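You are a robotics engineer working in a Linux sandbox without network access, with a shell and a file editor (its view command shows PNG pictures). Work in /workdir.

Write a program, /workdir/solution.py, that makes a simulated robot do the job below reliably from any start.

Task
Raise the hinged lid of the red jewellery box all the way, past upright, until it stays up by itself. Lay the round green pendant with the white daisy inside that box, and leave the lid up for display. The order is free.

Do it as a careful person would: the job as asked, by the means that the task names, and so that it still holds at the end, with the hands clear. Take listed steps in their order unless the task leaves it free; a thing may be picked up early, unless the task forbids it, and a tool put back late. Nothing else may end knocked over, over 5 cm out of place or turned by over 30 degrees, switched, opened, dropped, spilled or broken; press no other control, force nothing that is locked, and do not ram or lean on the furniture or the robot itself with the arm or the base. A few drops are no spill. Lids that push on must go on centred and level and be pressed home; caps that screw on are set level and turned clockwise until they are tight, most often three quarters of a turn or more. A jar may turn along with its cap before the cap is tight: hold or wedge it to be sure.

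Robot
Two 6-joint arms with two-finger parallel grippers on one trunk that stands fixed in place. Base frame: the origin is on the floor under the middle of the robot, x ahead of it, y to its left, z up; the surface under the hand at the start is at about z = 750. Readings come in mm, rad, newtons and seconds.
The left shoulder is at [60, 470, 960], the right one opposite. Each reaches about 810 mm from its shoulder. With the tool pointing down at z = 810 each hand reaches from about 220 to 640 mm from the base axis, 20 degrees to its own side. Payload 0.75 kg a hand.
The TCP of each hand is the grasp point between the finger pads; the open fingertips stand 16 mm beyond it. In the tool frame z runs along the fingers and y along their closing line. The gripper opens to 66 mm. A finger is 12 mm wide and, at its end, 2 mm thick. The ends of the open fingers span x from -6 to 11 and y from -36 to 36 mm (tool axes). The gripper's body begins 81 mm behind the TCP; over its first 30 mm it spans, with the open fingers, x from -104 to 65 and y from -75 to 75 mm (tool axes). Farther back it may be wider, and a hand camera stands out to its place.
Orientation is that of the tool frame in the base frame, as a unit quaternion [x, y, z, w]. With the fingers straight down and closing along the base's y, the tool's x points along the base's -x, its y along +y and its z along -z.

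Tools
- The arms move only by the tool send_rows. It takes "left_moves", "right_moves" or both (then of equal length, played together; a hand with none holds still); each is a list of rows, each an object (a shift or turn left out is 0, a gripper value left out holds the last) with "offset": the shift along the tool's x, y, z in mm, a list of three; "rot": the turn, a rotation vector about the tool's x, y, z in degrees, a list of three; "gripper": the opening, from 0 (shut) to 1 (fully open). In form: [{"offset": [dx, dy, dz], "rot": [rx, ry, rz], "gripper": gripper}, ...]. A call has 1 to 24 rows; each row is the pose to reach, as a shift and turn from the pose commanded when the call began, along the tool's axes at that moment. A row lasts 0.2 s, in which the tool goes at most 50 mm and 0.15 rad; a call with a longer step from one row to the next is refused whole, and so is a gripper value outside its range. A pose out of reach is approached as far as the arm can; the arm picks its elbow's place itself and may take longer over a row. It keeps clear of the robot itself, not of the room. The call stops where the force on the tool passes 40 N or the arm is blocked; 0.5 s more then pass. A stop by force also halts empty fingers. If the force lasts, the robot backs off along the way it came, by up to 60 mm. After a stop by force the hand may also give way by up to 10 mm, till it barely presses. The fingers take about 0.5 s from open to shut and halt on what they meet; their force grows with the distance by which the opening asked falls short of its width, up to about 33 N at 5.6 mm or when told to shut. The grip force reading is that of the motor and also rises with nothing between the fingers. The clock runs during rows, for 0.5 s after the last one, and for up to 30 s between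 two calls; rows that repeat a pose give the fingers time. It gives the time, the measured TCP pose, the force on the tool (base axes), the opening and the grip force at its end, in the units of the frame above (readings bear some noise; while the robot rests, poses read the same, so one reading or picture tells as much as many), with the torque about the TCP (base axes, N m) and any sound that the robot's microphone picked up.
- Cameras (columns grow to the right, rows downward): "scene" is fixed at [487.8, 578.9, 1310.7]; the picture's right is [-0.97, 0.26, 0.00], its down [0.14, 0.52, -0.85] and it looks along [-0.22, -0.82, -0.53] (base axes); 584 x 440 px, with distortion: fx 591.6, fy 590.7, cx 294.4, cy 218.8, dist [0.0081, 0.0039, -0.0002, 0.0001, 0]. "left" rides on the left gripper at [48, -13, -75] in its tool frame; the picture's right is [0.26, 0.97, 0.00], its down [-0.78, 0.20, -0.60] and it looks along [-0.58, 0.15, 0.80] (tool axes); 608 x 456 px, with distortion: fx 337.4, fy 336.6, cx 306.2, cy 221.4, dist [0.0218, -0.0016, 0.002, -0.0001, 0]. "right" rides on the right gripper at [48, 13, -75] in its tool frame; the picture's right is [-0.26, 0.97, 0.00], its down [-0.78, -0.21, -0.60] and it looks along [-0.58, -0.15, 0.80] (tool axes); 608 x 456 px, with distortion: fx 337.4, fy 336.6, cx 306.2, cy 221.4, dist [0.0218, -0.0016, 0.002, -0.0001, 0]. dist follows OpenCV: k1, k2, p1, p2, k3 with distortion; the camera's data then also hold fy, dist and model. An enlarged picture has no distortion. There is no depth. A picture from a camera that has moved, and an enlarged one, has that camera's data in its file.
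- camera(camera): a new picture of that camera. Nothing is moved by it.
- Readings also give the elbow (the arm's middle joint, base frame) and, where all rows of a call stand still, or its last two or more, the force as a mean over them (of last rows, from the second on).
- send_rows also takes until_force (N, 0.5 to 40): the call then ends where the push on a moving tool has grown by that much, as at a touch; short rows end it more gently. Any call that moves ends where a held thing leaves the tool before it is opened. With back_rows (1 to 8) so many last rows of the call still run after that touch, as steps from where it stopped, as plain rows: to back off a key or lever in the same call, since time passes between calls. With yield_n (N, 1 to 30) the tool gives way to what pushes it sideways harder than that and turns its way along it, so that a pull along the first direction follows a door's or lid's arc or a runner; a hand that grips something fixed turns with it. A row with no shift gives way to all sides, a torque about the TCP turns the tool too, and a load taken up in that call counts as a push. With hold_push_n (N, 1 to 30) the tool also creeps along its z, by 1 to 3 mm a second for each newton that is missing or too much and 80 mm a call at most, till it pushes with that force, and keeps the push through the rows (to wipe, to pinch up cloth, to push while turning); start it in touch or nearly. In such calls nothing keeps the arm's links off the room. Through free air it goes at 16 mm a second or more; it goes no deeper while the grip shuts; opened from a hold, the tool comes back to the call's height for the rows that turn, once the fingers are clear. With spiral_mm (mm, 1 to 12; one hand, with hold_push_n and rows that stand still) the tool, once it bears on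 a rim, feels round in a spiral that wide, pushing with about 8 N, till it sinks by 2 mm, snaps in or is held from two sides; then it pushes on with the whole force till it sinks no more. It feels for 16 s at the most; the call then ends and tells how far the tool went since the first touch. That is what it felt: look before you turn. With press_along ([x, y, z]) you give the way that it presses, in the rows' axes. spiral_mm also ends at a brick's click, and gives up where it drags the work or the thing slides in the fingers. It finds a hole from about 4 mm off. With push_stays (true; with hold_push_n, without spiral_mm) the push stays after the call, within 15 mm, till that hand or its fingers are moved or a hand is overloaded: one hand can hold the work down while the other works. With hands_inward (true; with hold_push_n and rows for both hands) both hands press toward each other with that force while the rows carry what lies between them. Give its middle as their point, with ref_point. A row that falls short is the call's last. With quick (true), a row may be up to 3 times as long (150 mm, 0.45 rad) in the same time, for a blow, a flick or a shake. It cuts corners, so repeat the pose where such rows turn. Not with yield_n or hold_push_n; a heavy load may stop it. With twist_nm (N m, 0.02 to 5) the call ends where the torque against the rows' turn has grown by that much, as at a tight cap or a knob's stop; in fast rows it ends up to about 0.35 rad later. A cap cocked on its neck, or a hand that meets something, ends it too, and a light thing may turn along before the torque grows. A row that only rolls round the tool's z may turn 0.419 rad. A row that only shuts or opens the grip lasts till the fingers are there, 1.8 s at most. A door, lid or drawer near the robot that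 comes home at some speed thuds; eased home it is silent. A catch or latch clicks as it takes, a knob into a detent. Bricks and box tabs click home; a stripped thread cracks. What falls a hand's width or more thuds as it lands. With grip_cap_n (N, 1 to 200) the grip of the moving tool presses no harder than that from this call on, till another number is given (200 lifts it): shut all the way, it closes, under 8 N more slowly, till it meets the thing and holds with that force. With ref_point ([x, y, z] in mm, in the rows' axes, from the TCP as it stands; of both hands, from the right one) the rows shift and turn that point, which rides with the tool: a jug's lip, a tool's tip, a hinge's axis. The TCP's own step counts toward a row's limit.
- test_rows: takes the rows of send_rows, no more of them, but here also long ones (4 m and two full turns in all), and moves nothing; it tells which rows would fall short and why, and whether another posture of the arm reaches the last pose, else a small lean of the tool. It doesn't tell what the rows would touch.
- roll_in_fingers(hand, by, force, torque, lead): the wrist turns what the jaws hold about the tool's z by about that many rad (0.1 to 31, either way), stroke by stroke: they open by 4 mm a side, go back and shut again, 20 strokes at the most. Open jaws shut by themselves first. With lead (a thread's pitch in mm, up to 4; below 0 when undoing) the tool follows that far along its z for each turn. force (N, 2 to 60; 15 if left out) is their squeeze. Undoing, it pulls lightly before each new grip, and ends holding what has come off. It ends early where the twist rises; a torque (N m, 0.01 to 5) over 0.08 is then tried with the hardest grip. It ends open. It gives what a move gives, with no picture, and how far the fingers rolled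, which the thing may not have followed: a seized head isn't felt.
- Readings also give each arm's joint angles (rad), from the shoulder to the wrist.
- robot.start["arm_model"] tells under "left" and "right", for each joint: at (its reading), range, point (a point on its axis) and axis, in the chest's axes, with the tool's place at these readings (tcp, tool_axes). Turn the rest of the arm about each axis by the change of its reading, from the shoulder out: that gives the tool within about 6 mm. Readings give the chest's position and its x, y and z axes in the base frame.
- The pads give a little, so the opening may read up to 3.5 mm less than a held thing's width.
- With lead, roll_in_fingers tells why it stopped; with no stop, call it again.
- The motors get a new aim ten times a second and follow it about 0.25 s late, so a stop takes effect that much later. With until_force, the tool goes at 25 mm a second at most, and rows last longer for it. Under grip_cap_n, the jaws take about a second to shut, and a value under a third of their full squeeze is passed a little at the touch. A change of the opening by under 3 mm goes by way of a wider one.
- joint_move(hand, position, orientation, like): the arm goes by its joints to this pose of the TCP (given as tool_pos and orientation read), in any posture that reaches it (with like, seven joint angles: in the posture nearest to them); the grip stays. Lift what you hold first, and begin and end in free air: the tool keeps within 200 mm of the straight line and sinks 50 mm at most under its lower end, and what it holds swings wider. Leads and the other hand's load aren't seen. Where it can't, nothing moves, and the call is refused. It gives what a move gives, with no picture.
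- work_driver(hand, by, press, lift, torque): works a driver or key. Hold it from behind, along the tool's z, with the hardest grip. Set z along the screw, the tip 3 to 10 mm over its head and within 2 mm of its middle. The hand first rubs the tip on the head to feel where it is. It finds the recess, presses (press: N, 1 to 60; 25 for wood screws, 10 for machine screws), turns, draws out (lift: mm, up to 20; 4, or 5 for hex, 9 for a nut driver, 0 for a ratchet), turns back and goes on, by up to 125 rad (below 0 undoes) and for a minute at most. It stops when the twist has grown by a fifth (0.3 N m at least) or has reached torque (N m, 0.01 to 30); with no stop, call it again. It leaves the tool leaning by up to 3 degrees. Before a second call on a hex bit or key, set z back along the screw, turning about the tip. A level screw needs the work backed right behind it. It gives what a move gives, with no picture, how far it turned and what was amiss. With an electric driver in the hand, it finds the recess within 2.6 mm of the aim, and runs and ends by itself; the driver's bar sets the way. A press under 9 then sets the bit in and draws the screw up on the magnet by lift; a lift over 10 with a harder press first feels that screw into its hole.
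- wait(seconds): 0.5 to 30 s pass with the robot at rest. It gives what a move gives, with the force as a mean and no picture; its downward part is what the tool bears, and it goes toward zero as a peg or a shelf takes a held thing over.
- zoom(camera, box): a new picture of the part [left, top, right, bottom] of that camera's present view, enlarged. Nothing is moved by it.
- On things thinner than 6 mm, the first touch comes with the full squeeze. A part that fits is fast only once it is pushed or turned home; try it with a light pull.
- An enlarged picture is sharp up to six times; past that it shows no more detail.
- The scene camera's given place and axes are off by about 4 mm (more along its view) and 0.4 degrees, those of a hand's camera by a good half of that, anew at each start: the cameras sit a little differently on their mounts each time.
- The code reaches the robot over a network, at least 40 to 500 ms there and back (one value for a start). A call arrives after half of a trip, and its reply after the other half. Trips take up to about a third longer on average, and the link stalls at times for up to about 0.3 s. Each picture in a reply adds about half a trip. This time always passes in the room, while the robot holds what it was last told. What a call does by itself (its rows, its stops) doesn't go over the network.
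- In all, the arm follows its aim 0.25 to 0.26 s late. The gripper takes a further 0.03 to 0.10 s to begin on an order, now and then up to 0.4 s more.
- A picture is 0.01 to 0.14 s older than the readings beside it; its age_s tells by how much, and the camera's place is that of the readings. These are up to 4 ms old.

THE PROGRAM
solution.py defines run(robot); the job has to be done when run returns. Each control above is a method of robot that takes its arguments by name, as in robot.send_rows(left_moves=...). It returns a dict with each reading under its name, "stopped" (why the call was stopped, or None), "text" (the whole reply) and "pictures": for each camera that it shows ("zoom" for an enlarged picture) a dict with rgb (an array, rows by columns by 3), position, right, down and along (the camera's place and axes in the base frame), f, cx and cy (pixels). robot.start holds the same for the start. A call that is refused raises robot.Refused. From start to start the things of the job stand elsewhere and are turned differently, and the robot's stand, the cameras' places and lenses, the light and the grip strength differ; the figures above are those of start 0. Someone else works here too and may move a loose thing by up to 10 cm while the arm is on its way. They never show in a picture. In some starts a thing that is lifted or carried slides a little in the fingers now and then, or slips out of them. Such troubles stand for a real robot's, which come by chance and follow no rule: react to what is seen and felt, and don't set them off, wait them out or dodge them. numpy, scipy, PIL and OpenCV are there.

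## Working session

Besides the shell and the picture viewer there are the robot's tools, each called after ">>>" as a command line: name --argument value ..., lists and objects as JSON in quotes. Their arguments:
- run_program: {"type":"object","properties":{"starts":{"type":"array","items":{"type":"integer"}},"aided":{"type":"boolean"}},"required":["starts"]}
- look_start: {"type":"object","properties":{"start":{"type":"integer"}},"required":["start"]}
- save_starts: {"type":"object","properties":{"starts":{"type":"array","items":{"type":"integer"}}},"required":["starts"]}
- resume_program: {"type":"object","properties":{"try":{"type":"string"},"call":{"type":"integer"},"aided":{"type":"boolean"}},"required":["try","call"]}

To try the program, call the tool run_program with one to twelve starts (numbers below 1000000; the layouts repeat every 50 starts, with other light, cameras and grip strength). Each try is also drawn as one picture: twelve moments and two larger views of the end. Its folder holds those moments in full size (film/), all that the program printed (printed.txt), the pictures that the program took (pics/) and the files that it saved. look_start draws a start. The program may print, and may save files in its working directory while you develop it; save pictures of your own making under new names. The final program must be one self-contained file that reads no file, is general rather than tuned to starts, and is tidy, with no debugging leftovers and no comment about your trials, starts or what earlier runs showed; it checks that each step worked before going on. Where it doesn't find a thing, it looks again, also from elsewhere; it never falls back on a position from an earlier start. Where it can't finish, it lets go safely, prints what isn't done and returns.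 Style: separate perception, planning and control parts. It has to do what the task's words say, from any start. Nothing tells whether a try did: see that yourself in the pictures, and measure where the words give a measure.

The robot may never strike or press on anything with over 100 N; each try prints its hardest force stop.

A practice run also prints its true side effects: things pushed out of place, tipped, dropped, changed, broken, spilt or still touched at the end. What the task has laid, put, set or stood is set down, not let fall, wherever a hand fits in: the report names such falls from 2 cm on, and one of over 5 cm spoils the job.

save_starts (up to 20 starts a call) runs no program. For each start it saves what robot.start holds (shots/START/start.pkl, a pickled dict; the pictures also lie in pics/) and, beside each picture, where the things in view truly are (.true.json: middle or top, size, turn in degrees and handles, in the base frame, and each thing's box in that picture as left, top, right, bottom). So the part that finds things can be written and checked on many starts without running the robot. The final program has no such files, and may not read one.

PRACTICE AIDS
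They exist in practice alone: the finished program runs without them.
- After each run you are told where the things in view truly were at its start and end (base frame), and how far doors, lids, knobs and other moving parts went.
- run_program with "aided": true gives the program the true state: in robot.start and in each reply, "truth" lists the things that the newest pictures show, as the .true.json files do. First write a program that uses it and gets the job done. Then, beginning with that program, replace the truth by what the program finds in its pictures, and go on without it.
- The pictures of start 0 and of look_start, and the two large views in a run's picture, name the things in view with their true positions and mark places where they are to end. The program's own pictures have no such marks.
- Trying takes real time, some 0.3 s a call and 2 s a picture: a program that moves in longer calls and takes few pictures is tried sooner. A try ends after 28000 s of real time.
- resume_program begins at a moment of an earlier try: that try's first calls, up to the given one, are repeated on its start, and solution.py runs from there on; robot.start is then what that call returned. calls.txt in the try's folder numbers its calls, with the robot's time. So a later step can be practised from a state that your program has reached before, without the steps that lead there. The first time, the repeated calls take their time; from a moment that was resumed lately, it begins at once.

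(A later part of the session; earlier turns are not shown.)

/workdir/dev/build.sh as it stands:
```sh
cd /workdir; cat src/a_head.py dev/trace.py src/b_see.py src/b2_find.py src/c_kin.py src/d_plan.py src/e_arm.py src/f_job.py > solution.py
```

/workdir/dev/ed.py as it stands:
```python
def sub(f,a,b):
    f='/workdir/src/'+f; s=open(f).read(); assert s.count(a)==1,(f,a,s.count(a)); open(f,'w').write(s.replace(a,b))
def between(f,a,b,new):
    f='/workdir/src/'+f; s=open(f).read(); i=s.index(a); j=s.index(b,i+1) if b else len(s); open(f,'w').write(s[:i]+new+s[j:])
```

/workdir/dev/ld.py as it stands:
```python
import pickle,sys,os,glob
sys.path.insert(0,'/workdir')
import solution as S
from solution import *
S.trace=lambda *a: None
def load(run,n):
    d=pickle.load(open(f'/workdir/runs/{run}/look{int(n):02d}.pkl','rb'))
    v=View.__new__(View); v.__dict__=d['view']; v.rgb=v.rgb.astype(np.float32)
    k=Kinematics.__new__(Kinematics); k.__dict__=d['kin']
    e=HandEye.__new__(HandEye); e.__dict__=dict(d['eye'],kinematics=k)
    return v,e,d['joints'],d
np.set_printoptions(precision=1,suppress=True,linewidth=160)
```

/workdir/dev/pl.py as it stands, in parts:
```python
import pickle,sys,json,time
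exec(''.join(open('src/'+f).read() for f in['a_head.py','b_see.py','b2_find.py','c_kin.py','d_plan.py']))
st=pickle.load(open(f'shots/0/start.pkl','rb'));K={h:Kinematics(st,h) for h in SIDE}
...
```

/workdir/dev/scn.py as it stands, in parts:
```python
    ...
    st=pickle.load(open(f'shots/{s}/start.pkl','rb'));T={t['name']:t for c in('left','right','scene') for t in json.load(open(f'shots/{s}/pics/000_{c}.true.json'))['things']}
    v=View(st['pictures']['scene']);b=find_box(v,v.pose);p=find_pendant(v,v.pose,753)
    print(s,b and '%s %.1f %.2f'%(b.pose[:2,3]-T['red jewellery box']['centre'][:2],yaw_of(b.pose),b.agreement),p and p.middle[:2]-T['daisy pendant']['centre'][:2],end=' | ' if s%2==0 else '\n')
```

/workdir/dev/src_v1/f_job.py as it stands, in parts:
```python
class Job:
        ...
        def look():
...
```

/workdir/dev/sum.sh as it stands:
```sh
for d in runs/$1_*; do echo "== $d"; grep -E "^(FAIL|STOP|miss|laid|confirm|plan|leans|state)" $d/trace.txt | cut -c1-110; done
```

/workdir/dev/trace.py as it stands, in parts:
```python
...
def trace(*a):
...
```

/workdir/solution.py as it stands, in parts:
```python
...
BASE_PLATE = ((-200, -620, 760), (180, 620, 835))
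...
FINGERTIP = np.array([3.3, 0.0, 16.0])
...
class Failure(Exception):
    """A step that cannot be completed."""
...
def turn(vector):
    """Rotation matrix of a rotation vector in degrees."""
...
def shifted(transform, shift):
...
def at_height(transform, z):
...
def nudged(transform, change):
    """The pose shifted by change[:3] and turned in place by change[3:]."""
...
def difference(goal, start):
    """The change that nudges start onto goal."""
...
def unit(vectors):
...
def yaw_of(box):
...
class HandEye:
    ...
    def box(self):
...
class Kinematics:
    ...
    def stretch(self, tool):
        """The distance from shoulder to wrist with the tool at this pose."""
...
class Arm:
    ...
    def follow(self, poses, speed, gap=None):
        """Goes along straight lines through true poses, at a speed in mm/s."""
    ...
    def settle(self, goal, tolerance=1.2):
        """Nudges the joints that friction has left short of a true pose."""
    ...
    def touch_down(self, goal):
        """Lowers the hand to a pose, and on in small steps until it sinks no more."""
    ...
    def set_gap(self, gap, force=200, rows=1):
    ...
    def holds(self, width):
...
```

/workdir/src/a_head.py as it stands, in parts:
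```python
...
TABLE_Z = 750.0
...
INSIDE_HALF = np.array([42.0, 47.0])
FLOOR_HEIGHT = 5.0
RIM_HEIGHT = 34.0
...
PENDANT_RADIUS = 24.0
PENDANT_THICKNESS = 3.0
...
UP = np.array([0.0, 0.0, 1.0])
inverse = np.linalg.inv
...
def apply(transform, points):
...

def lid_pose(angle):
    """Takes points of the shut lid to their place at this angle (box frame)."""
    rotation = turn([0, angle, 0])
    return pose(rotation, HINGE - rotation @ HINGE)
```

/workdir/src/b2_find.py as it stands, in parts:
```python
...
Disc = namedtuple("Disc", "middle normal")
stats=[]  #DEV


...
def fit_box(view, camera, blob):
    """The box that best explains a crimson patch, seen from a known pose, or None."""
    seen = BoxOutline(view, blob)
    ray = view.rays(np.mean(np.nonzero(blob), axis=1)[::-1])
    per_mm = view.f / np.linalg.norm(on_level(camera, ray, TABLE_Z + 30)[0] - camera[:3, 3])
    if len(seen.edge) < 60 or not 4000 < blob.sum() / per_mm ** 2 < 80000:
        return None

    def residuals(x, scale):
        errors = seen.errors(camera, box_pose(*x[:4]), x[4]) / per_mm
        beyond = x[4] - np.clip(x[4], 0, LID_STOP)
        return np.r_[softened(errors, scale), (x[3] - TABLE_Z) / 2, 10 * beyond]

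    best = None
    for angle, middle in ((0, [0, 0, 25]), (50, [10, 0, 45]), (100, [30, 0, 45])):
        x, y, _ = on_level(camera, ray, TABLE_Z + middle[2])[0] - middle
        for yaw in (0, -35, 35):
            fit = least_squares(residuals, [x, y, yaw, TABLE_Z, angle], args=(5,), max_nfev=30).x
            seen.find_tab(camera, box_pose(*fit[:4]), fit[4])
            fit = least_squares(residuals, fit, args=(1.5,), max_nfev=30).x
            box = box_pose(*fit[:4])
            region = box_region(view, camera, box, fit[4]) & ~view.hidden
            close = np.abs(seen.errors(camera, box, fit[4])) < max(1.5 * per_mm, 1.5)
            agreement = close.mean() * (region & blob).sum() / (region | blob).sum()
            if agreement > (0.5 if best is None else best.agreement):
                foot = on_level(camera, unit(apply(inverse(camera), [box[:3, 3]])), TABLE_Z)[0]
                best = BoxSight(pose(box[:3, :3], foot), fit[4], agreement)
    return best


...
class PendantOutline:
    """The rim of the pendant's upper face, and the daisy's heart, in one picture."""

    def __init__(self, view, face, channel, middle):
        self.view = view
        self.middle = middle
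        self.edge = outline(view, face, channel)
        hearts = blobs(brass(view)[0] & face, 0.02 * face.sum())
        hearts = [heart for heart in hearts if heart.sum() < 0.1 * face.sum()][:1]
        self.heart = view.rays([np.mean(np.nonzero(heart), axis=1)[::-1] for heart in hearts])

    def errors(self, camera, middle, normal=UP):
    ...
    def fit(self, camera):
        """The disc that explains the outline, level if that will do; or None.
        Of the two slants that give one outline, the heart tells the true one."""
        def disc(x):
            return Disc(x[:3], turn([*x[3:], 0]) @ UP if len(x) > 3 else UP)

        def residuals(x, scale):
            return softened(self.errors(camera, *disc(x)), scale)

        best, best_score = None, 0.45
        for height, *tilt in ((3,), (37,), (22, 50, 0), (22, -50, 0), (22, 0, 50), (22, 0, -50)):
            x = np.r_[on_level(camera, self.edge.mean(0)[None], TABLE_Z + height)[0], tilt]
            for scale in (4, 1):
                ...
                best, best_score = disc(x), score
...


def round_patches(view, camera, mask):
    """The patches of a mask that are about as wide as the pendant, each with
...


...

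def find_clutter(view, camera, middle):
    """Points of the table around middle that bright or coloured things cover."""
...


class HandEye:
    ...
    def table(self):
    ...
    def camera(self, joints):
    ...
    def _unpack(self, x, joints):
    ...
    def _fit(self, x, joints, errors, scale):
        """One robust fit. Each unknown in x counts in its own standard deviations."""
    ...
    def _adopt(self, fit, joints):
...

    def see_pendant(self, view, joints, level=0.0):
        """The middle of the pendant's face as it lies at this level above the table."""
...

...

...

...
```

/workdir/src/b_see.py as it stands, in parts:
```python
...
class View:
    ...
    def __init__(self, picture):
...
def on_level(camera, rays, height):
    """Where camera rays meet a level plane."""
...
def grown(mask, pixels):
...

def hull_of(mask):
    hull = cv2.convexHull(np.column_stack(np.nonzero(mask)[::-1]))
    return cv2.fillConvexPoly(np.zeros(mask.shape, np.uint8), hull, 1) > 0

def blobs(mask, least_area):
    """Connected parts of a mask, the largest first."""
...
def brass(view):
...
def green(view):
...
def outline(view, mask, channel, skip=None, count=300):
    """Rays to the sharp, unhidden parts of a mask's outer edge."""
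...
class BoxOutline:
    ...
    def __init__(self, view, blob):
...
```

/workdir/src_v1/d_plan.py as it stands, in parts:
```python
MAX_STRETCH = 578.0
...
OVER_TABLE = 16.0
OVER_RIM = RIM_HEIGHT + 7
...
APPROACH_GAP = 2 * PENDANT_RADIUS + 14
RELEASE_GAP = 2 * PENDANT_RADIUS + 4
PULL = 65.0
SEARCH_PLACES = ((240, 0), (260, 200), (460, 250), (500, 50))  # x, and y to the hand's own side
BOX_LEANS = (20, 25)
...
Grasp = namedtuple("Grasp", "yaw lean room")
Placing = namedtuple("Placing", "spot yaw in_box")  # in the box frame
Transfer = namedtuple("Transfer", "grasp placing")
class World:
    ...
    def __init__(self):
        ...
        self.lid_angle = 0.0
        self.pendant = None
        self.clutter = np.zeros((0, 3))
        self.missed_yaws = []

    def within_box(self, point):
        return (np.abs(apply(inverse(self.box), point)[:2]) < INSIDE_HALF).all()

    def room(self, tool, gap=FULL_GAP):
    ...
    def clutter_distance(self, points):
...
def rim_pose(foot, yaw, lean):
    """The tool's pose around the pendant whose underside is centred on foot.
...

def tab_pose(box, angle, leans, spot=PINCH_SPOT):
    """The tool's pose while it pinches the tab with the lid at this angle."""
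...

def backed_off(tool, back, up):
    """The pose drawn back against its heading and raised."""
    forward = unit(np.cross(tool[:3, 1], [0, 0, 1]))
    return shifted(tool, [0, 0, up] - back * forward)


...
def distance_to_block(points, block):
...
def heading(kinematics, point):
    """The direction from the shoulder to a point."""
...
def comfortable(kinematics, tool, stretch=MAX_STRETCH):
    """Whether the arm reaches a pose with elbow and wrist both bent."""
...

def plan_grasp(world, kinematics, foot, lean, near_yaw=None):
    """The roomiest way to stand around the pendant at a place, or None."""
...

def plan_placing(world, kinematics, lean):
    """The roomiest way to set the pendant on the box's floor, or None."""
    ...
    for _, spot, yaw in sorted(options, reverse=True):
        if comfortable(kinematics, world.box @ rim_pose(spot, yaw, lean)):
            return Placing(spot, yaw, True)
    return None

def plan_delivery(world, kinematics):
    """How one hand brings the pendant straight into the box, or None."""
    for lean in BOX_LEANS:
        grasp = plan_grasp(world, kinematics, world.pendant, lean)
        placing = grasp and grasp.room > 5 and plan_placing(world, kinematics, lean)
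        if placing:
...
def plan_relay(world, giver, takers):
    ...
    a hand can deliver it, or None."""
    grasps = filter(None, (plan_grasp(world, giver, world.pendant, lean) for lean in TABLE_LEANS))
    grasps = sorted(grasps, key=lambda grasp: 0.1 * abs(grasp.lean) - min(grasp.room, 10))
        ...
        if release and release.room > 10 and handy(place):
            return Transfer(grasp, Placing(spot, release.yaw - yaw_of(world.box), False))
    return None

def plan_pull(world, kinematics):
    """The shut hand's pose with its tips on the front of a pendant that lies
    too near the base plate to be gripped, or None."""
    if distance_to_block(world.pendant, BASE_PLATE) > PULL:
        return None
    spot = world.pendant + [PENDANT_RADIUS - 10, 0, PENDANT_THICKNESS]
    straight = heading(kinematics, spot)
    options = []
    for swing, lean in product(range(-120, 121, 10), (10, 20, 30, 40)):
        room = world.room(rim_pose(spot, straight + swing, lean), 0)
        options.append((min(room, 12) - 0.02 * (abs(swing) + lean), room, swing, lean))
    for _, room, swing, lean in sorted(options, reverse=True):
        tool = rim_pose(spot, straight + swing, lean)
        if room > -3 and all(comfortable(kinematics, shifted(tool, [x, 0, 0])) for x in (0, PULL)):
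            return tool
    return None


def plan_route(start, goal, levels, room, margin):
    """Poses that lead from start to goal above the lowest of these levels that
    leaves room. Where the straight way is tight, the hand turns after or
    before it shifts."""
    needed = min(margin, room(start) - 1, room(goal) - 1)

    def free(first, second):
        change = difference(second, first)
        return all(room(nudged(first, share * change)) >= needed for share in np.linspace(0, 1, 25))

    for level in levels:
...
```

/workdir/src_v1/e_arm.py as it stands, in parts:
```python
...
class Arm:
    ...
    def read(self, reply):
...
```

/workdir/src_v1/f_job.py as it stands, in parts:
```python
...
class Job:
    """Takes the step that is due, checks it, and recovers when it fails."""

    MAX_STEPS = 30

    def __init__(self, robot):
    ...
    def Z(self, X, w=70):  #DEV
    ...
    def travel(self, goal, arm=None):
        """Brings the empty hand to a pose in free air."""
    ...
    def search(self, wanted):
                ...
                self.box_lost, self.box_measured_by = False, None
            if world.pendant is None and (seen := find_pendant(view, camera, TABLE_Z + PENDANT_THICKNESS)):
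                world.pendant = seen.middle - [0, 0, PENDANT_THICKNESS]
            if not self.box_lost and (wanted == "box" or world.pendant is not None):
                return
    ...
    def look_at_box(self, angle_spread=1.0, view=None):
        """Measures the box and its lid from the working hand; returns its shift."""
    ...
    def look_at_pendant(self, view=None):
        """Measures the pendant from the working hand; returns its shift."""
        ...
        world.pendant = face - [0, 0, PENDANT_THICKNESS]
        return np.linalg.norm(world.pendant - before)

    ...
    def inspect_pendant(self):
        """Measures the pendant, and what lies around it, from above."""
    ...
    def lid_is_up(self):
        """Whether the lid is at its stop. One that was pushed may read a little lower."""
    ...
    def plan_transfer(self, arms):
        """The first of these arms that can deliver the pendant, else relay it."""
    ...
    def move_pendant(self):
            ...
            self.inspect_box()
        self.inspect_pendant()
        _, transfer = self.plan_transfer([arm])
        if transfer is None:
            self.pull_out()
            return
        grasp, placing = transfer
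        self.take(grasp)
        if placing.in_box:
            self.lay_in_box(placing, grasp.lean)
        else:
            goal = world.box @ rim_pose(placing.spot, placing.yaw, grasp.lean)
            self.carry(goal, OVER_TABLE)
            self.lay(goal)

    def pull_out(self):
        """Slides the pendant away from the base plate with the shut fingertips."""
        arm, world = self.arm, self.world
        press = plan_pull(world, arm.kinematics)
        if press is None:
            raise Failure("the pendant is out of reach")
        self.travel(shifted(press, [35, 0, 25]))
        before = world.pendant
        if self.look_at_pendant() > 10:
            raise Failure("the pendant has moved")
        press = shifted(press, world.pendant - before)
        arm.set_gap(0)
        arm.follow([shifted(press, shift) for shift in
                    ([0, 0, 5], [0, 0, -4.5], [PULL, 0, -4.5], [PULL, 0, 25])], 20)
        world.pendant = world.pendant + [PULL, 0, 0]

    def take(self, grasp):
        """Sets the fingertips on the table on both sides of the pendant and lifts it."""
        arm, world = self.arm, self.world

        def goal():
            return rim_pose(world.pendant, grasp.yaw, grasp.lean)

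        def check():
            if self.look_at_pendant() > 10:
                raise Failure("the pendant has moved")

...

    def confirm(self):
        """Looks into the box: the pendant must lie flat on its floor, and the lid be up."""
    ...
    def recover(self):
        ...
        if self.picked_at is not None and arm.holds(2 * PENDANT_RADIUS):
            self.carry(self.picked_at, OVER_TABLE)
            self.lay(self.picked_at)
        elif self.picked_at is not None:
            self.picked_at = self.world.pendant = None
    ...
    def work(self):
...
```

View /workdir/dev/m.png

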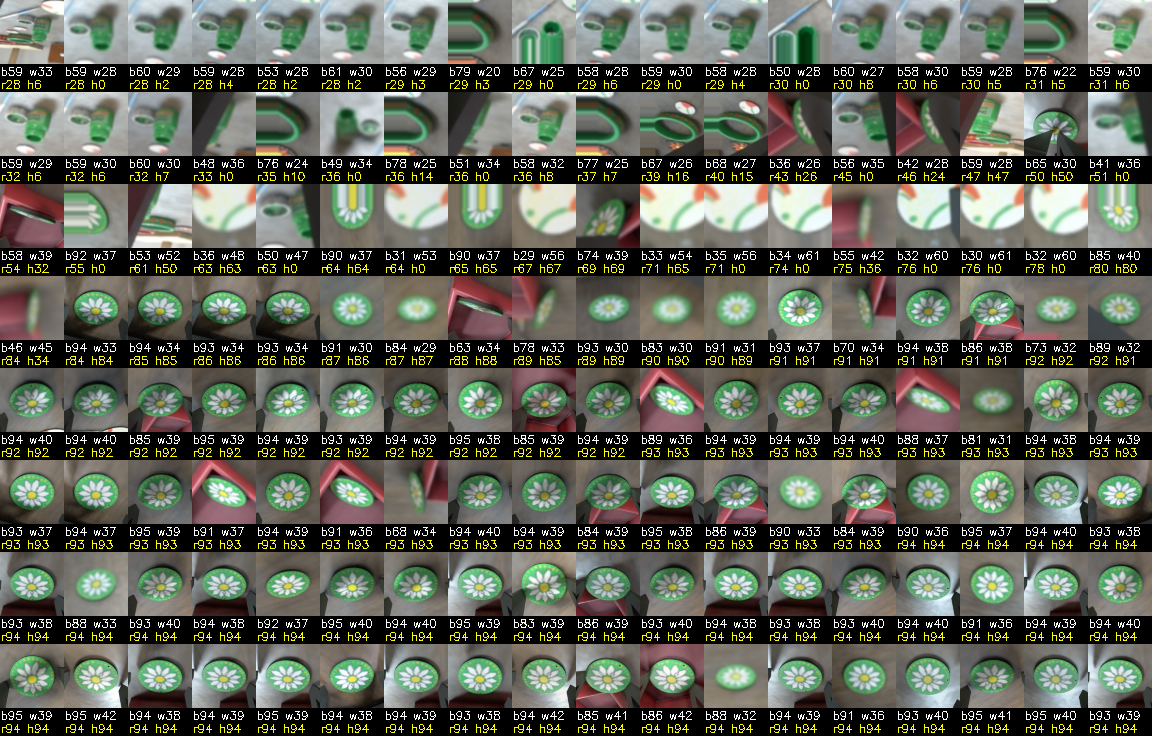

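```bash
cd /workdir && python3 - <<'EOF'
exec(open('dev/ed.py').read())
sub('b2_find.py','''    def __init__(self, view, face, channel, middle):
        self.view = view
        self.middle = middle
        self.edge = outline(view, face, channel)
        hearts = blobs(brass(view)[0] & face, 0.02 * face.sum())
        hearts = [heart for heart in hearts if heart.sum() < 0.1 * face.sum()][:1]
        self.heart = view.rays([np.mean(np.nonzero(heart), axis=1)[::-1] for heart in hearts])
''','''    def __init__(self, view, face, channel, heart):
        self.view = view
        self.edge = outline(view, face, channel)
        self.heart = view.rays(heart)

    def middle(self, camera, height=PENDANT_THICKNESS):
        """Where the heart is, if it is this high above the table."""
        return on_level(camera, self.heart, TABLE_Z + height)[0]
''')
sub('b2_find.py','x = np.r_[on_level(camera, self.edge.mean(0)[None], TABLE_Z + height)[0], tilt]','x = np.r_[self.middle(camera, height), tilt]')
between('b2_find.py','def round_patches','def find_clutter','''def pendant_sized(view, camera, mask):
    """The hulls of those patches of a mask that are about as wide as the pendant."""
    for blob in blobs(~grown(~grown(mask, 2), 2), 25):
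        rays = view.rays(cv2.convexHull(pixels_of(blob)))
        angle = np.linalg.norm(rays[:, None] - rays, axis=2).max()
        places = [on_level(camera, view.rays(centroid(blob)), TABLE_Z + z) for z in (0, RIM_HEIGHT)]
        on_table, on_rim = angle * np.linalg.norm(np.vstack(places) - camera[:3, 3], axis=1)
        if on_table > 1.5 * PENDANT_RADIUS and on_rim < 2.5 * PENDANT_RADIUS:
            yield hull_of(blob)


def find_pendant(view, camera):
    """The green disc with a ring of white petals, anywhere in a picture; or None."""
    mask, channel = green(view)
    yellow = brass(view)[0]
    darkest = view.rgb.min(2)
    pale = darkest > 0.7 * view.rgb.max(2)
    best, best_likeness = None, 1.25
    for face in pendant_sized(view, camera, mask):
        white = pixels_of(face & pale & (darkest > 1.2 * np.median(darkest[face & mask])))
        border = face & grown(~face, 1 + int(np.sqrt(face.sum()) / 25))
        shape = inverse(4 * np.cov(pixels_of(face).T) + 0.1 * np.eye(2))
        for heart in blobs(yellow & face, 0.015 * face.sum()) + [face]:
            spokes = white - centroid(heart)
            radii = np.sqrt((spokes @ shape * spokes).sum(1))
            petals = np.sum((radii > 0.3) & (radii < 0.6)) / (face.sum() * (0.6 ** 2 - 0.3 ** 2))
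            likeness = petals + mask[border].mean() + 0.05 * (heart.sum() < 0.1 * face.sum())
            if likeness > best_likeness:
                best, best_likeness = PendantOutline(view, face, channel, centroid(heart)), likeness
    return best


''')
sub('b2_find.py','\nstats=[]  #DEV','')
sub('b2_find.py','view.rays(np.mean(np.nonzero(blob), axis=1)[::-1])','view.rays(centroid(blob))')
sub('b_see.py','''def hull_of(mask):
    hull = cv2.convexHull(np.column_stack(np.nonzero(mask)[::-1]))
''','''def pixels_of(mask):
    return np.column_stack(np.nonzero(mask)[::-1])


def centroid(mask):
    return pixels_of(mask).mean(0)


def hull_of(mask):
    hull = cv2.convexHull(pixels_of(mask))
''')
EOF
sh dev/build.sh; sed -i 's/find_pendant(v,v.pose,753)/find_pendant(v,v.pose)/; s/p.middle\[:2\]/p.middle(v.pose)[:2]/' dev/scn.py; python3 dev/scn.py
cat > dev/t3.py <<'EOF'
exec(open('dev/ld.py').read())
import time
for r in sys.argv[1:]:
  print(r)
  for a in sorted(glob.glob(f'runs/{r}/look??.pkl')):
    n=int(a[-6:-4]); v,e,j,d=load(r,n); cam=e.camera(j); t=time.time()
    p=find_pendant(v,cam)
    if p and len(p.edge)>30:
        D=p.fit(cam)
        print(' ',n,len(p.edge),D and '%s tilt %.0f az %.0f'%(D.middle,np.degrees(np.arccos(D.normal[2])),np.degrees(np.arctan2(D.normal[1],D.normal[0]))),'%.2f %.2fs'%(p.score,time.time()-t))
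EOF
python3 dev/t3.py 014_start2 014_start9 014_start11 013_start24
```

```text
0 [-0.6 -8.7] 0.5 0.98 [ -2.  -11.6] | 1 [ 8.2 -8. ] -0.0 0.96 [ 9.2 -4.6]
2 [-10.2   2.8] -0.0 0.88 [-10.1   3.3] | 3 [ 0.3 -3.4] -0.4 0.96 [-0.1 -3.1]
4 [-4.8  2.7] -0.0 0.92 [-5.9  4.7] | 5 [3.7 6.1] 0.2 0.96 [1.8 3.8]
6 [0.9 2.4] -0.0 0.97 [1.3 3.3] | 7 [-1.9  1.2] -0.3 0.96 [-1.9  3.2]
8 [-4.9  2.4] 0.3 0.95 [-4.7  1.4] | 9 [ 5.5 -7.9] 0.0 0.87 [ 4.1 -7. ]
10 [ 1.7 -0.6] 0.1 0.96 [ 2.4 -2.1] | 11 [ 2.3 -3.4] -0.1 0.93 [ 2.4 -4.5]
12 [-8.8 -1.9] 0.1 0.94 [-8.8 -1.7] | 13 [-1.2  9.6] -0.0 0.96 [ 1.  10.3]
14 [-5.2 -6.1] -0.2 0.92 [-4.9 -6. ] | 15 [ 1.8 -0.4] 0.0 0.96 [3.1 1.8]
16 [-3.2  1.4] -0.1 0.93 [-3.8  3. ] | 17 [-0.9 -6.8] -0.3 0.97 [-1.7 -5.6]
18 [ 5.2 14.1] -0.1 0.96 [ 5.1 12.2] | 19 [4.1 0.5] -0.2 0.96 [4.6 1.9]
20 [3.9 1.5] -0.5 0.94 [2.8 3.1] | 21 [1.2 3.9] 0.0 0.95 [-0.   2.9]
22 [12.6  4.4] 0.3 0.95 [8.8 1. ] | 23 [-0.9  1.4] -0.4 0.93 [-0.5  4.2]
24 [ 8.7 -9.5] 0.1 0.92 [12.5 -8.2] | 25 [ 6.3 -3.1] 0.2 0.96 [ 7.9 -3.9]
26 [-13.1   4.8] 0.1 0.93 [-12.6   1.6] | 27 [ 0.9 -3.4] -0.3 0.96 [1.9 0.9]
28 [-2.1 -5.5] 0.1 0.94 [-2.7 -6.2] | 29 [-2.4  5. ] 0.1 0.87 [-2.  5.]
30 [ 1.8 -2.4] 0.5 0.96 [ 3.6 -1.9] | 31 [1.1 2.6] 0.1 0.98 [1.2 2.4]
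32 [ 7.8 -0.2] 0.5 0.96 [ 9.2 -1.6] | 33 [-0.8 -4.2] 0.2 0.92 [ 1.4 -4.9]
34 [5.4 4.8] 0.0 0.93 [6.  5.4] | 35 [7.7 2.1] -0.2 0.96 [11.5  3.7]
36 [-1.7  0.6] -0.6 0.95 [-2.6 -0.4] | 37 [7.5 3.8] 0.1 0.97 [10.1  7.1]
38 [-0.6 -5. ] -0.4 0.96 [-1.6 -4.3] | 39 [11.5 -4.6] -0.3 0.93 [16.6 -1. ]
014_start2
  5 217 [ 318.6 -219.9  755. ] tilt 0 az 0 1.00 0.09s
  6 400 [ 319.5 -219.8  752.6] tilt 0 az 0 0.98 0.10s
  7 426 [ 319.3 -221.2  752.7] tilt 0 az 0 0.99 0.10s
  8 429 [ 318.7 -222.6  751.6] tilt 0 az 0 0.99 0.14s
  9 348 [316.9   1.5 793.5] tilt 0 az 0 0.98 0.16s
  11 128 [368.   41.6 768.2] tilt 38 az -1 0.87 0.19s
  12 211 [367.9  38.6 771.8] tilt 39 az 0 0.94 0.28s
  13 113 [369.3  45.7 763.2] tilt 36 az -2 0.82 0.18s
  14 211 [367.3  38.6 772. ] tilt 39 az 0 0.93 0.27s
  15 114 [369.2  45.6 763.2] tilt 36 az -2 0.83 0.29s
  16 211 [367.1  38.3 772.4] tilt 39 az 0 0.91 0.27s
014_start9
  6 213 [293.4 -71.2 753.9] tilt 0 az 0 0.99 0.08s
  7 386 [294.3 -71.6 751.7] tilt 0 az 0 0.99 0.09s
  8 404 [295.  -71.5 752.4] tilt 0 az 0 0.98 0.09s
  9 423 [295.2 -71.  752.7] tilt 0 az 0 0.98 0.11s
  10 391 [295.6 -70.9 752.2] tilt 0 az 0 0.99 0.14s
  11 409 [295.6 -70.8 752.7] tilt 0 az 0 0.98 0.16s
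  12 333 [377.9 178.8 794.5] tilt 0 az 0 0.99 0.10s
  13 373 [397.3 170.1 773.4] tilt 68 az 180 0.93 0.23s
  14 154 [396.8 170.5 774.5] tilt 68 az 180 0.93 0.13s
  15 220 [396.8 170.4 774. ] tilt 68 az 180 0.92 0.17s
  16 130 [396.7 171.2 773.8] tilt 67 az 179 0.93 0.24s
  18 65 [396.2 158.9 766.7] tilt 65 az -180 0.93 0.09s
  19 70 [407.  178.4 776.5] tilt 65 az -175 0.93 0.26s
  22 154 [397.2 170.  774.3] tilt 68 az 180 0.93 0.37s
  23 213 [397.2 170.3 773.6] tilt 68 az 180 0.93 0.21s
  24 130 [396.7 171.  773.9] tilt 67 az 179 0.94 0.34s
  26 61 [396.3 158.3 766.9] tilt 65 az -180 0.94 0.08s
  27 70 [406.3 176.8 776.6] tilt 65 az -175 0.92 0.16s
  30 154 [397.1 170.2 774.7] tilt 68 az 180 0.93 0.25s
  31 210 [397.1 170.4 774. ] tilt 68 az 180 0.93 0.18s
014_start11
  5 213 [ 388.8 -131.5  755.2] tilt 0 az 0 0.99 0.08s
  6 402 [ 390.5 -131.9  753.3] tilt 0 az 0 0.99 0.25s
  7 419 [ 390.8 -132.   753.9] tilt 0 az 0 0.98 0.11s
  8 429 [ 390.8 -132.   753.9] tilt 0 az 0 0.99 0.43s
  9 352 [316.3   2.6 794.9] tilt 0 az 0 0.97 0.10s
  10 362 [338.4  15.3 775.1] tilt 73 az -180 0.92 0.43s
  11 143 [337.2  15.1 775.4] tilt 72 az -179 0.94 0.18s
  13 140 [336.7  12.6 775.1] tilt 73 az 179 0.93 0.24s
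  14 90 [336.    9.2 770.3] tilt 72 az 176 0.93 0.37s
  17 134 [336.4  15.1 778. ] tilt 72 az -180 0.94 0.19s
  18 96 [336.9  13.9 776.7] tilt 72 az -179 0.93 0.12s
  19 83 [339.9  21.  774.2] tilt 71 az -175 0.94 0.21s
  22 60 [343.5  29.9 775.7] tilt 71 az -174 0.89 0.10s
  23 68 [335.4  16.7 779.6] tilt 72 az 180 0.84 0.21s
  24 139 [337.2  12.3 774.2] tilt 73 az 179 0.93 0.18s
  25 90 [335.6  10.  770.8] tilt 72 az 176 0.92 0.32s
  28 132 [336.4  15.1 778.5] tilt 72 az -180 0.94 0.19s
  29 100 [337.3  14.1 776.7] tilt 72 az -179 0.93 0.13s
  30 83 [339.9  22.  773.6] tilt 71 az -175 0.94 0.25s
  33 60 [343.8  31.7 775.3] tilt 71 az -174 0.90 0.22s
  34 70 [335.4  17.  780. ] tilt 72 az 180 0.84 0.22s
  35 141 [336.7  12.3 775. ] tilt 73 az 179 0.93 0.18s
  36 89 [335.9   7.9 769.5] tilt 72 az 176 0.93 0.21s
  39 133 [336.1  14.6 779. ] tilt 72 az 180 0.94 0.19s
  40 101 [337.5  14.4 776.3] tilt 71 az -179 0.93 0.13s
  41 82 [340.2  22.8 773. ] tilt 71 az -175 0.94 0.41s
013_start24
  5 216 [ 297.5 -163.1  755.1] tilt 0 az 0 1.00 0.08s
  6 424 [ 297.8 -163.3  752.6] tilt 0 az 0 0.99 0.09s
  7 470 [ 297.8 -163.2  753.3] tilt 0 az 0 0.99 0.10s
  8 494 [ 297.6 -163.6  753.5] tilt 0 az 0 0.99 0.10s
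  9 394 [ 292.8 -108.6  753.6] tilt 0 az 0 0.98 0.09s
  11 209 [ 293.  -108.9  754.7] tilt 0 az 0 0.99 0.08s
  12 399 [ 294.  -108.9  752. ] tilt 0 az 0 1.00 0.12s
  13 415 [ 293.9 -108.8  753.4] tilt 0 az 0 0.99 0.13s
  14 431 [ 294.  -108.6  753.3] tilt 0 az 0 0.98 0.11s
  15 344 [414.3 132.8 793. ] tilt 0 az 0 0.98 0.12s
  16 344 [499.   63.4 758.2] tilt 0 az 0 0.98 0.11s
  17 201 [497.7  63.4 759.8] tilt 0 az 0 0.99 0.09s
```

```bash
cd /workdir && python3 - <<'EOF'
exec(open('dev/ed.py').read())
between('b2_find.py','    def see_pendant',None,'''    def see_pendant(self, view, joints):
        """The pendant's upper face, or None. One that lies flat also gauges the hand."""
        seen = find_pendant(view, self.camera(joints))
        disc = seen and len(seen.edge) >= 60 and seen.fit(self.camera(joints))
        if not disc:
            return None
        trace("disc", disc.middle, apply(inverse(self.box), disc.middle), 100 * disc.normal, seen.score)
        top = ground_height(self.box, disc.middle) + PENDANT_THICKNESS
        if tilt_of(disc.normal) > 8 or disc.middle[2] > self.table + top + 8:
            return disc

        def model(camera, state, extra):
            return camera, np.r_[disc.middle[:2] + 40 * extra, state[9] + top]

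        def errors(*unknowns):
            return seen.errors(*model(*unknowns))

        fit = self._fit(self._fit(np.zeros(18), joints, errors, 4).x, joints, errors, 1)
        camera, middle = model(*self._unpack(fit.x, joints))
        agreement = np.mean(np.abs(seen.errors(camera, middle)) < 2)
        trace("pendant", agreement, np.linalg.norm(fit.x), middle, self._unpack(fit.x, joints)[1], fit.x[10:16] * self.LOCAL_SPREAD)
        if agreement < 0.5 or np.linalg.norm(fit.x) > 7:
            return None
        self._adopt(fit, joints)
        return Disc(middle, UP)


''')
sub('a_head.py','''def lid_pose(angle):''','''def tilt_of(normal):
    return np.degrees(np.arctan2(np.hypot(*normal[:2]), normal[2]))


def ground_height(box, point):
    """The height above the table of the surface under a point: the box's floor, or none."""
    inside = (np.abs(apply(inverse(box), point)[:2]) < INSIDE_HALF).all()
    return FLOOR_HEIGHT if inside else 0.0


def lid_pose(angle):''')
EOF
grep -n "within_box" src/*; python3 dev/pl.py
```

```text
src/d_plan.py:31:    def within_box(self, point):
src/f_job.py:112:        level = FLOOR_HEIGHT if world.within_box(before) else 0
src/f_job.py:329:        self.confirmed = self.lid_is_up() and world.within_box(world.pendant)
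src/f_job.py:341:        elif not world.within_box(world.pendant):
0 [440.  20.] [ 300. -195.] l(30, 50, 50)  r y69 l20 r27 -> [446.  28.] y40 0.1s
1 [440.  70.] [ 418. -143.] l(30, 45, 35) RELAY r y42 l0 r35 -> [390. -65.] y41 0.5s
2 [390.  70.] [ 323. -216.] l(30, 45, 25)  r y64 l20 r49 -> [396.  74.] y40 0.0s
3 [490. -30.] [ 309. -126.] r(30, 50, 50)  r y54 l20 r35 -> [496. -22.] y40 0.1s
4 [390.  70.] [350. -75.] l(30, 45, 25)  r y54 l20 r36 -> [396.  74.] y40 0.0s
5 [440.  20.] [ 256. -102.] l(30, 50, 50)  r y132 l20 r20 -> [446.  28.] y40 0.1s
6 [440.  20.] [ 272. -121.] l(30, 50, 50)  r y109 l20 r18 -> [446.  28.] y40 0.1s
7 [440.  20.] [ 407. -170.] l(30, 50, 50)  r y41 l20 r50 -> [446.  28.] y40 0.1s
8 [390.  20.] [ 348. -134.] l(30, 45, 35)  r y49 l20 r41 -> [396.  28.] y40 0.1s
9 [440. 120.] [295. -70.] l(30, 45, 25)  l y-66 l20 r22 -> [446. 116.] y-40 0.1s
10 [440.  20.] [ 266. -203.] l(30, 50, 50)  r y122 l20 r21 -> [446.  28.] y40 0.1s
11 [390.  70.] [ 388. -133.] l(30, 45, 25)  r y46 l20 r47 -> [396.  74.] y40 0.0s
12 [390.  70.] [ 308. -105.] l(30, 45, 25)  r y56 l20 r33 -> [396.  74.] y40 0.0s
13 [490.  70.] [ 305. -137.] l(30, 45, 45)  l y-68 l25 r29 -> [498.  62.] y-30 0.1s
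14 [390.  70.] [ 319. -147.] l(30, 45, 25)  r y51 l20 r45 -> [396.  74.] y40 0.0s
15 [390. 120.] [216. -24.] l(30, 45, 25)  l y-172 l20 r19 -> [396. 116.] y-40 0.1s
16 [390. 120.] [279.  89.] l(30, 45, 25)  l y-160 l20 r16 -> [396. 116.] y-40 0.1s
17 [440. 120.] [ 284. -126.] l(30, 45, 25)  l y-79 l20 r16 -> [446. 116.] y-40 0.1s
18 [390.  70.] [ 233. -146.] l(30, 45, 25)  r y152 l20 r18 -> [396.  74.] y40 0.0s
19 [390. 120.] [ 245. -116.] l(30, 45, 25)  l y-132 l25 r14 -> [398. 112.] y-30 0.1s
20 [390. 120.] [251.   5.] l(30, 45, 25)  l y-138 l20 r20 -> [396. 116.] y-40 0.1s
21 [390.  70.] [ 266. -136.] l(30, 45, 25)  r y118 l20 r18 -> [396.  74.] y40 0.0s
22 [390.  20.] [ 253. -123.] l(30, 45, 35)  r y131 l20 r16 -> [396.  28.] y40 0.1s
23 [390.  70.] [221. -42.] l(30, 45, 25)  r y159 l20 r16 -> [396.  74.] y40 0.0s
24 [490.  70.] [ 299. -166.] l(30, 45, 45) RELAY r y52 l0 r44 -> [ 305. -110.] y56 0.4s
25 [390.  20.] [ 286. -286.] l(30, 45, 35)  r y79 l20 r18 -> [396.  28.] y40 0.1s
26 [440.  70.] [ 411. -212.] l(30, 45, 35) RELAY r y36 l0 r72 -> [360. -80.] y32 0.6s
27 [390. 120.] [ 286. -151.] l(30, 45, 25)  l y-80 l25 r17 -> [398. 112.] y-30 0.1s
28 [390.  70.] [ 317. -132.] l(30, 45, 25)  r y53 l20 r42 -> [396.  74.] y40 0.0s
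29 [440.  20.] [ 255. -172.] l(30, 50, 50)  r y137 l20 r23 -> [446.  28.] y40 0.1s
30 [440.  70.] [326. -44.] l(30, 45, 35)  l y-63 l20 r33 -> [446.  66.] y-40 0.1s
31 [390.  70.] [347. -40.] l(30, 45, 25)  r y56 l20 r30 -> [396.  74.] y40 0.0s
32 [390.  20.] [ 213. -195.] l(30, 45, 35)  r y161 l20 r8 -> [396.  28.] y40 0.1s
33 [440.  20.] [324. -36.] l(30, 50, 50)  r y59 l20 r34 -> [446.  28.] y40 0.1s
34 [390.  70.] [259. -30.] l(30, 45, 25)  r y126 l20 r17 -> [396.  74.] y40 0.0s
35 [490.  70.] [297. -49.] l(30, 45, 45)  l y-65 l20 r24 -> [496.  66.] y-40 0.1s
36 [390.  70.] [ 412. -121.] l(30, 45, 25)  r y45 l20 r36 -> [396.  74.] y40 0.0s
37 [490.  70.] [304. -59.] l(30, 45, 45)  l y-65 l20 r30 -> [496.  66.] y-40 0.1s
38 [390.  70.] [264. -29.] l(30, 45, 25)  r y125 l20 r21 -> [396.  74.] y40 0.0s
39 [440. 120.] [ 234. -102.] l(30, 45, 25)  l y-143 l25 r15 -> [448. 112.] y-30 0.1s
```

```bash
cd /workdir && python3 - <<'EOF'
exec(open('dev/ed.py').read())
f='d_plan.py'
sub(f,'''        self.pendant = None
''','''        self.pendant = None
        self.pendant_normal = UP
''')
sub(f,'''        return (np.abs(apply(inverse(self.box), point)[:2]) < INSIDE_HALF).all()
''','''        return ground_height(self.box, point) > 0

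    @property
    def pendant_is_flat(self):
        """Whether it lies on the table or the box's floor, not on or against a wall."""
        return self.pendant[2] < self.box[2, 3] + ground_height(self.box, self.pendant) + 6

    @property
    def pendant_leans(self):
        return not self.pendant_is_flat and tilt_of(self.pendant_normal) > 12

    @property
    def pendant_is_laid(self):
        return self.within_box(self.pendant) and self.pendant_is_flat

    @property
    def grip_place(self):
        """Where the fingertips go: past the pendant's middle if nothing is under it."""
        return self.pendant - (0 if self.pendant_is_flat else 3) * UP
''')
between(f,'def plan_grasp','def plan_placing','''def plan_grasp(world, kinematics, foot, lean, near_yaw=None, normal=UP):
    """The roomiest way to stand around the pendant at a place, or None.
    A pendant that leans is taken across its level diameter."""
    straight = heading(kinematics, foot)
    options = []
    for yaw in straight + np.arange(-100, 101, 10):
        tool = rim_pose(foot, yaw, lean)
        skew = abs(normal @ tool[:3, 1])
        if kinematics.stretch(tool) > MAX_STRETCH or skew > 0.25:
            continue
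        room = world.room(tool, APPROACH_GAP)
        tips = apply(tool, FINGERTIP + [[0, APPROACH_GAP / 2, 0], [0, -APPROACH_GAP / 2, 0]])
        score = (min(room, 15) + min(world.clutter_distance(tips), 20) / 2 - 20 * skew
                 - 0.02 * abs(yaw - (straight if near_yaw is None else near_yaw))
                 - 3 * sum(abs(yaw - missed) < 15 for missed in world.missed_yaws))
        options.append((score, Grasp(yaw, lean, room)))
    for _, grasp in sorted(options, reverse=True):
        if grasp.room > 2 and comfortable(kinematics, rim_pose(foot, grasp.yaw, lean)):
            return grasp
    return None


def plan_pick(world, kinematics, lean):
    return plan_grasp(world, kinematics, world.grip_place, lean, normal=world.pendant_normal)


''')
sub(f,'''        if comfortable(kinematics, world.box @ rim_pose(spot, yaw, lean)):
            return Placing(spot, yaw, True)
''','''        placing = Placing(spot, yaw, lean, True)
        if all(comfortable(kinematics, world.box @ way(placing)) for way in (entry_pose, laying_pose)):
            return placing
''')
sub(f,'"spot yaw in_box"','"spot yaw lean in_box"')
sub(f,'release.yaw - yaw_of(world.box), False)','release.yaw - yaw_of(world.box), grasp.lean, False)')
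sub(f,'''    for lean in BOX_LEANS:
        grasp = plan_grasp(world, kinematics, world.pendant, lean)
''','''    for lean in () if world.pendant_leans else BOX_LEANS:
        grasp = plan_pick(world, kinematics, lean)
''')
sub(f,'(plan_grasp(world, giver, world.pendant, lean) for','(plan_pick(world, giver, lean) for')
sub(f,'def tab_pose','''def laying_pose(placing):
    return rim_pose(placing.spot, placing.yaw, placing.lean)


def entry_pose(placing):
    """Where the hand pauses with the pendant, before the middle of the box's front wall."""
    return rim_pose(ENTRY_SPOT, placing.yaw / 2, placing.lean)


def tipping_arc(goal, slant):
    """Poses that tip a held pendant flat about its lower edge, ending at goal.
    A slant above zero has the far edge down."""
    angles = np.radians(np.linspace(abs(slant), 0, int(abs(slant) / 10) + 1))
    back = np.sign(slant) * PENDANT_RADIUS * (np.cos(angles) - 1)
    return [backed_off(goal, *step) for step in zip(back, PENDANT_RADIUS * np.sin(angles))]


def tab_pose''')
sub(f,'''def backed_off(tool, back, up):
    """The pose drawn back against its heading and raised."""
    forward = unit(np.cross(tool[:3, 1], [0, 0, 1]))
    return shifted(tool, [0, 0, up] - back * forward)
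''','''def forward_of(tool):
    return unit(np.cross(tool[:3, 1], UP))


def backed_off(tool, back, up):
    """The pose drawn back against its heading and raised."""
    return shifted(tool, up * UP - back * forward_of(tool))
''')
sub(f,'PINCH = ','ENTRY_SPOT = np.array([-100.0, 0.0, 0.0])\nPINCH = ')
between(f,'def plan_pull','def plan_route','''def plan_pull(world, kinematics):
    """The shut hand's poses as its tips slide the pendant away from the box's
    wall or the base plate, where it cannot be gripped; or None."""
    start = world.pendant + PENDANT_THICKNESS * world.pendant_normal
    if world.within_box(world.pendant) and world.pendant_leans:
        end = start + PULL_FROM_WALL * unit(world.pendant_normal * [1, 1, 0])
        end[2] = world.box[2, 3] + FLOOR_HEIGHT + PENDANT_THICKNESS
    elif distance_to_block(world.pendant, BASE_PLATE) < PULL_FROM_PLATE:
        start += [PENDANT_RADIUS - 10, 0, 0]
        end = start + [PULL_FROM_PLATE, 0, 0]
    else:
        return None

    def stroke(swing, lean):
        return [rim_pose(spot, heading(kinematics, start) + swing, lean) for spot in (start, end)]

    options = []
    for swing, lean in product(range(-120, 121, 10), (0, 10, 20, 30, 40)):
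        room = min(world.room(tool, 0) for tool in stroke(swing, lean))
        options.append((min(room, 12) - 0.02 * (abs(swing) + lean), room, swing, lean))
    for _, room, swing, lean in sorted(options, reverse=True):
        if room > -3 and all(comfortable(kinematics, tool) for tool in stroke(swing, lean)):
            trace("plan pull", room, swing + heading(kinematics, start), lean)
            return stroke(swing, lean)
    return None


''')
sub(f,'PULL = 65.0','PULL_FROM_PLATE = 65.0\nPULL_FROM_WALL = 24.0')

f='f_job.py'
sub(f,'''(seen := find_pendant(view, camera, TABLE_Z + PENDANT_THICKNESS)):
                world.pendant = seen.middle - [0, 0, PENDANT_THICKNESS]
''','''(seen := find_pendant(view, camera)):
                world.pendant, world.pendant_normal = seen.middle(camera) - PENDANT_THICKNESS * UP, UP
''')
between(f,'        level = FLOOR_HEIGHT if','        return np.linalg.norm(world.pendant - before)','''        face = arm.eye.see_pendant(view or arm.look(), arm.joints)
        if face is None:
            raise Failure("the pendant is not where it was")
        world.pendant = face.middle - PENDANT_THICKNESS * face.normal
        world.pendant_normal = face.normal
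''')
between(f,'        self.inspect_pendant()\n        _, transfer','    def confirm','''        self.inspect_pendant()
        if world.pendant_is_laid:
            return
        _, transfer = self.plan_transfer([arm])
        if transfer is None:
            self.pull_out()
            return
        grasp, placing = transfer
        self.take(grasp)
        if placing.in_box and world.pendant_is_flat:
            placing = self.approach_box(placing)
        self.lay(world.box @ laying_pose(placing), OVER_RIM if placing.in_box else OVER_TABLE)

    def pull_out(self):
        """Slides the pendant into the open with the shut fingertips."""
        arm, world = self.arm, self.world
        stroke = plan_pull(world, arm.kinematics)
        if stroke is None:
            raise Failure("the pendant is out of reach")
        start, end = stroke
        self.travel(shifted(start, difference(end, start)[:3] * [0.5, 0.5, 0] + 30 * UP))
        before = world.pendant
        if self.look_at_pendant() > 10:
            raise Failure("the pendant has moved")
        arm.set_gap(0)
        arm.follow([shifted(tool, world.pendant - before + height * UP) for tool, height in
                    ((start, 10), (start, -4.5), (end, -4.5), (end, 40))], 20)
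        world.pendant = world.pendant + difference(end, start)[:3]

    def take(self, grasp):
        """Brings the fingertips down on both sides of the pendant and grips its rim."""
        arm, world = self.arm, self.world

        def goal():
            return rim_pose(world.grip_place, grasp.yaw, grasp.lean)

        def check():
            if self.look_at_pendant() > 10:
                raise Failure("the pendant has moved")

        self.travel(backed_off(goal(), 0, 40 if world.pendant_leans else 20))
        check()
        world.missed_yaws.append(grasp.yaw)
        allowance = np.zeros(3)
        for _ in range(3):
            arm.follow([shifted(goal(), allowance + 5.5 * UP)], 25, APPROACH_GAP)
            check()
            if world.pendant_is_flat:
                arm.settle(shifted(goal(), allowance + 5 * UP), 2)
                arm.touch_down(shifted(goal(), allowance))
            else:
                arm.settle(goal())
            check()
            miss = apply(goal(), FINGERTIP) - arm.tip
            trace("miss", miss @ turn([0, 0, grasp.yaw]))
            if (np.abs(miss @ turn([0, 0, grasp.yaw])) < [2.5, 4.5, 2]).all():
                break
            allowance += miss * [0.5, 0.5, 0]
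            arm.follow([shifted(arm.tool, 12 * UP)], 25)
        else:
            raise Failure("the fingers did not come down around the pendant")
        arm.set_gap(0, PIVOT_GRIP if world.pendant_leans else CARRY_GRIP, 4)
        if not arm.holds(2 * PENDANT_RADIUS):
            raise Failure("the fingers missed the pendant")
        self.picked_at = arm.tool
        world.missed_yaws.clear()

    def carry(self, goal, height):
        """Brings the pendant above a pose, with the fingertips this high over the table."""
        arm, world = self.arm, self.world
        lifted = max(world.grip_place[2] - world.box[2, 3] + 7, OVER_TABLE)
        table = self.picked_at[2, 3] - world.grip_place[2] + world.box[2, 3]
        above = at_height(goal, table + max(height, lifted))
        levels = table + np.maximum([0, OVER_RIM, 100, 140], lifted)
        arm.follow(plan_route(arm.tool, above, levels, world.room_for_load, 5), 70)
        if not arm.holds(2 * PENDANT_RADIUS):
            raise Failure("the pendant slipped out")

    def approach_box(self, placing):
        """Carries the pendant to the box's front and checks the box from there."""
        for _ in range(3):
            self.carry(self.world.box @ entry_pose(placing), OVER_RIM)
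            if self.look_at_box() < 10:
                return placing
            placing = plan_placing(self.world, self.arm.kinematics, placing.lean)
            if placing is None:
                break
        raise Failure("the box has moved")

    def lay(self, goal, height):
        """Carries the pendant to a pose and sets it down flat before letting go."""
        arm, world = self.arm, self.world
        slant = tilt_of(world.pendant_normal) * np.sign(world.pendant_normal @ forward_of(self.picked_at))
        arc = tipping_arc(goal, slant)
        self.carry(arc[0], height)
        arm.settle(at_height(arc[0], arm.tool[2, 3]), 3)
        if world.pendant_leans:
            arm.look()  #DEV
            arm.follow(arc[:-1], 15)
            arm.look()  #DEV
        arm.touch_down(goal)
        trace("laid", difference(goal, arm.tool))
        arm.look()  #DEV
        if arm.tool[2, 3] > goal[2, 3] + 12:
            raise Failure("something is in the way of setting the pendant down")
        arm.set_gap(RELEASE_GAP)
        self.picked_at = None
        world.pendant, world.pendant_normal = apply(goal, FINGERTIP), UP
        arm.follow([backed_off(arm.tool, 8, 45)], 30)

''')
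sub(f,'self.lid_is_up() and world.within_box(world.pendant)','self.lid_is_up() and world.pendant_is_laid')
sub(f,'elif not world.within_box(world.pendant):','elif not world.pendant_is_laid:')
sub(f,'''            self.carry(self.picked_at, OVER_TABLE)
            self.lay(self.picked_at)
''','''            self.lay(self.picked_at, OVER_TABLE)
''')
sub(f,'''    MAX_STEPS = 30
''','''    MAX_STEPS = 50
''')
sub('d_plan.py','PULL_FROM_PLATE = 65.0','CARRY_GRIP = 20.0\nPIVOT_GRIP = 6.0\nPULL_FROM_PLATE = 65.0')
EOF
cat > dev/drop.py <<'EOF'
def run(robot):
    import random
    rnd=random.Random(str(robot.start['left_tool_pos']))
    job=Job(robot); carry=job.carry; n=[0]
    def bad(goal,height):
        w=job.world; arm=job.arm
        if n[0]<DROPS and w.within_box(apply(goal,FINGERTIP)):
            n[0]+=1
            x=-46+rnd.uniform(*RANGE); start=arm.tool
            for s in np.linspace(0,1,200):
                g=nudged(start,s*difference(goal,start))
                if apply(inverse(w.box)@g,FINGERTIP+[2.4,0,0])[0]>x: break
            carry(g,height); arm.set_gap(54); print('dropped at',round(x+46,1))
            raise Failure('dev drop %d'%n[0])
        carry(goal,height)
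    job.carry=bad; job.work(); job.Z(job.world.box[:3,3]+[-30,0,20],70)
EOF
sed -i "s/^exec(/trace=lambda *a:0\nexec(/" dev/pl.py; python3 dev/pl.py | awk '{print $1,$(NF-9),$(NF-8),$(NF-7),$(NF-6),$(NF-5),$(NF-1)}' | paste - - - ; sed -i 's/leans|state/leans|disc.*XX/' dev/sum.sh; sh dev/build.sh; (echo "DROPS=1;RANGE=(-22,22)"; cat dev/drop.py) >> solution.py
```

```text
0 50) r y69 l20 r27 y40	1 RELAY r y42 l0 r35 y41	2 25) r y64 l20 r49 y40
3 50) r y54 l20 r35 y40	4 25) r y54 l20 r36 y40	5 50) r y132 l20 r20 y40
6 50) r y109 l20 r18 y40	7 50) r y41 l20 r50 y40	8 35) r y49 l20 r41 y40
9 25) l y-66 l20 r22 y-40	10 50) r y122 l20 r21 y40	11 25) r y46 l20 r47 y40
12 25) r y56 l20 r33 y40	13 45) l y-68 l25 r29 y-30	14 25) r y51 l20 r45 y40
15 25) l y-172 l20 r19 y-40	16 25) l y-160 l20 r16 y-40	17 25) l y-79 l20 r16 y-40
18 25) r y152 l20 r18 y40	19 25) l y-132 l25 r14 y-30	20 25) l y-138 l20 r20 y-40
21 25) r y118 l20 r18 y40	22 35) r y131 l20 r16 y40	23 25) r y159 l20 r16 y40
24 r y52 l0 r44 -> y56	25 35) r y79 l20 r18 y40	26 RELAY r y36 l0 r72 y32
27 25) l y-80 l25 r17 y-30	28 25) r y53 l20 r42 y40	29 50) r y137 l20 r23 y40
30 35) l y-63 l20 r33 y-40	31 25) r y56 l20 r30 y40	32 35) r y161 l20 r8 y40
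33 50) r y59 l20 r34 y40	34 25) r y126 l20 r17 y40	35 45) l y-65 l20 r24 y-40
36 25) r y45 l20 r36 y40	37 45) l y-65 l20 r30 y-40	38 25) r y125 l20 r21 y40
39 25) l y-143 l25 r15 y-30		
```

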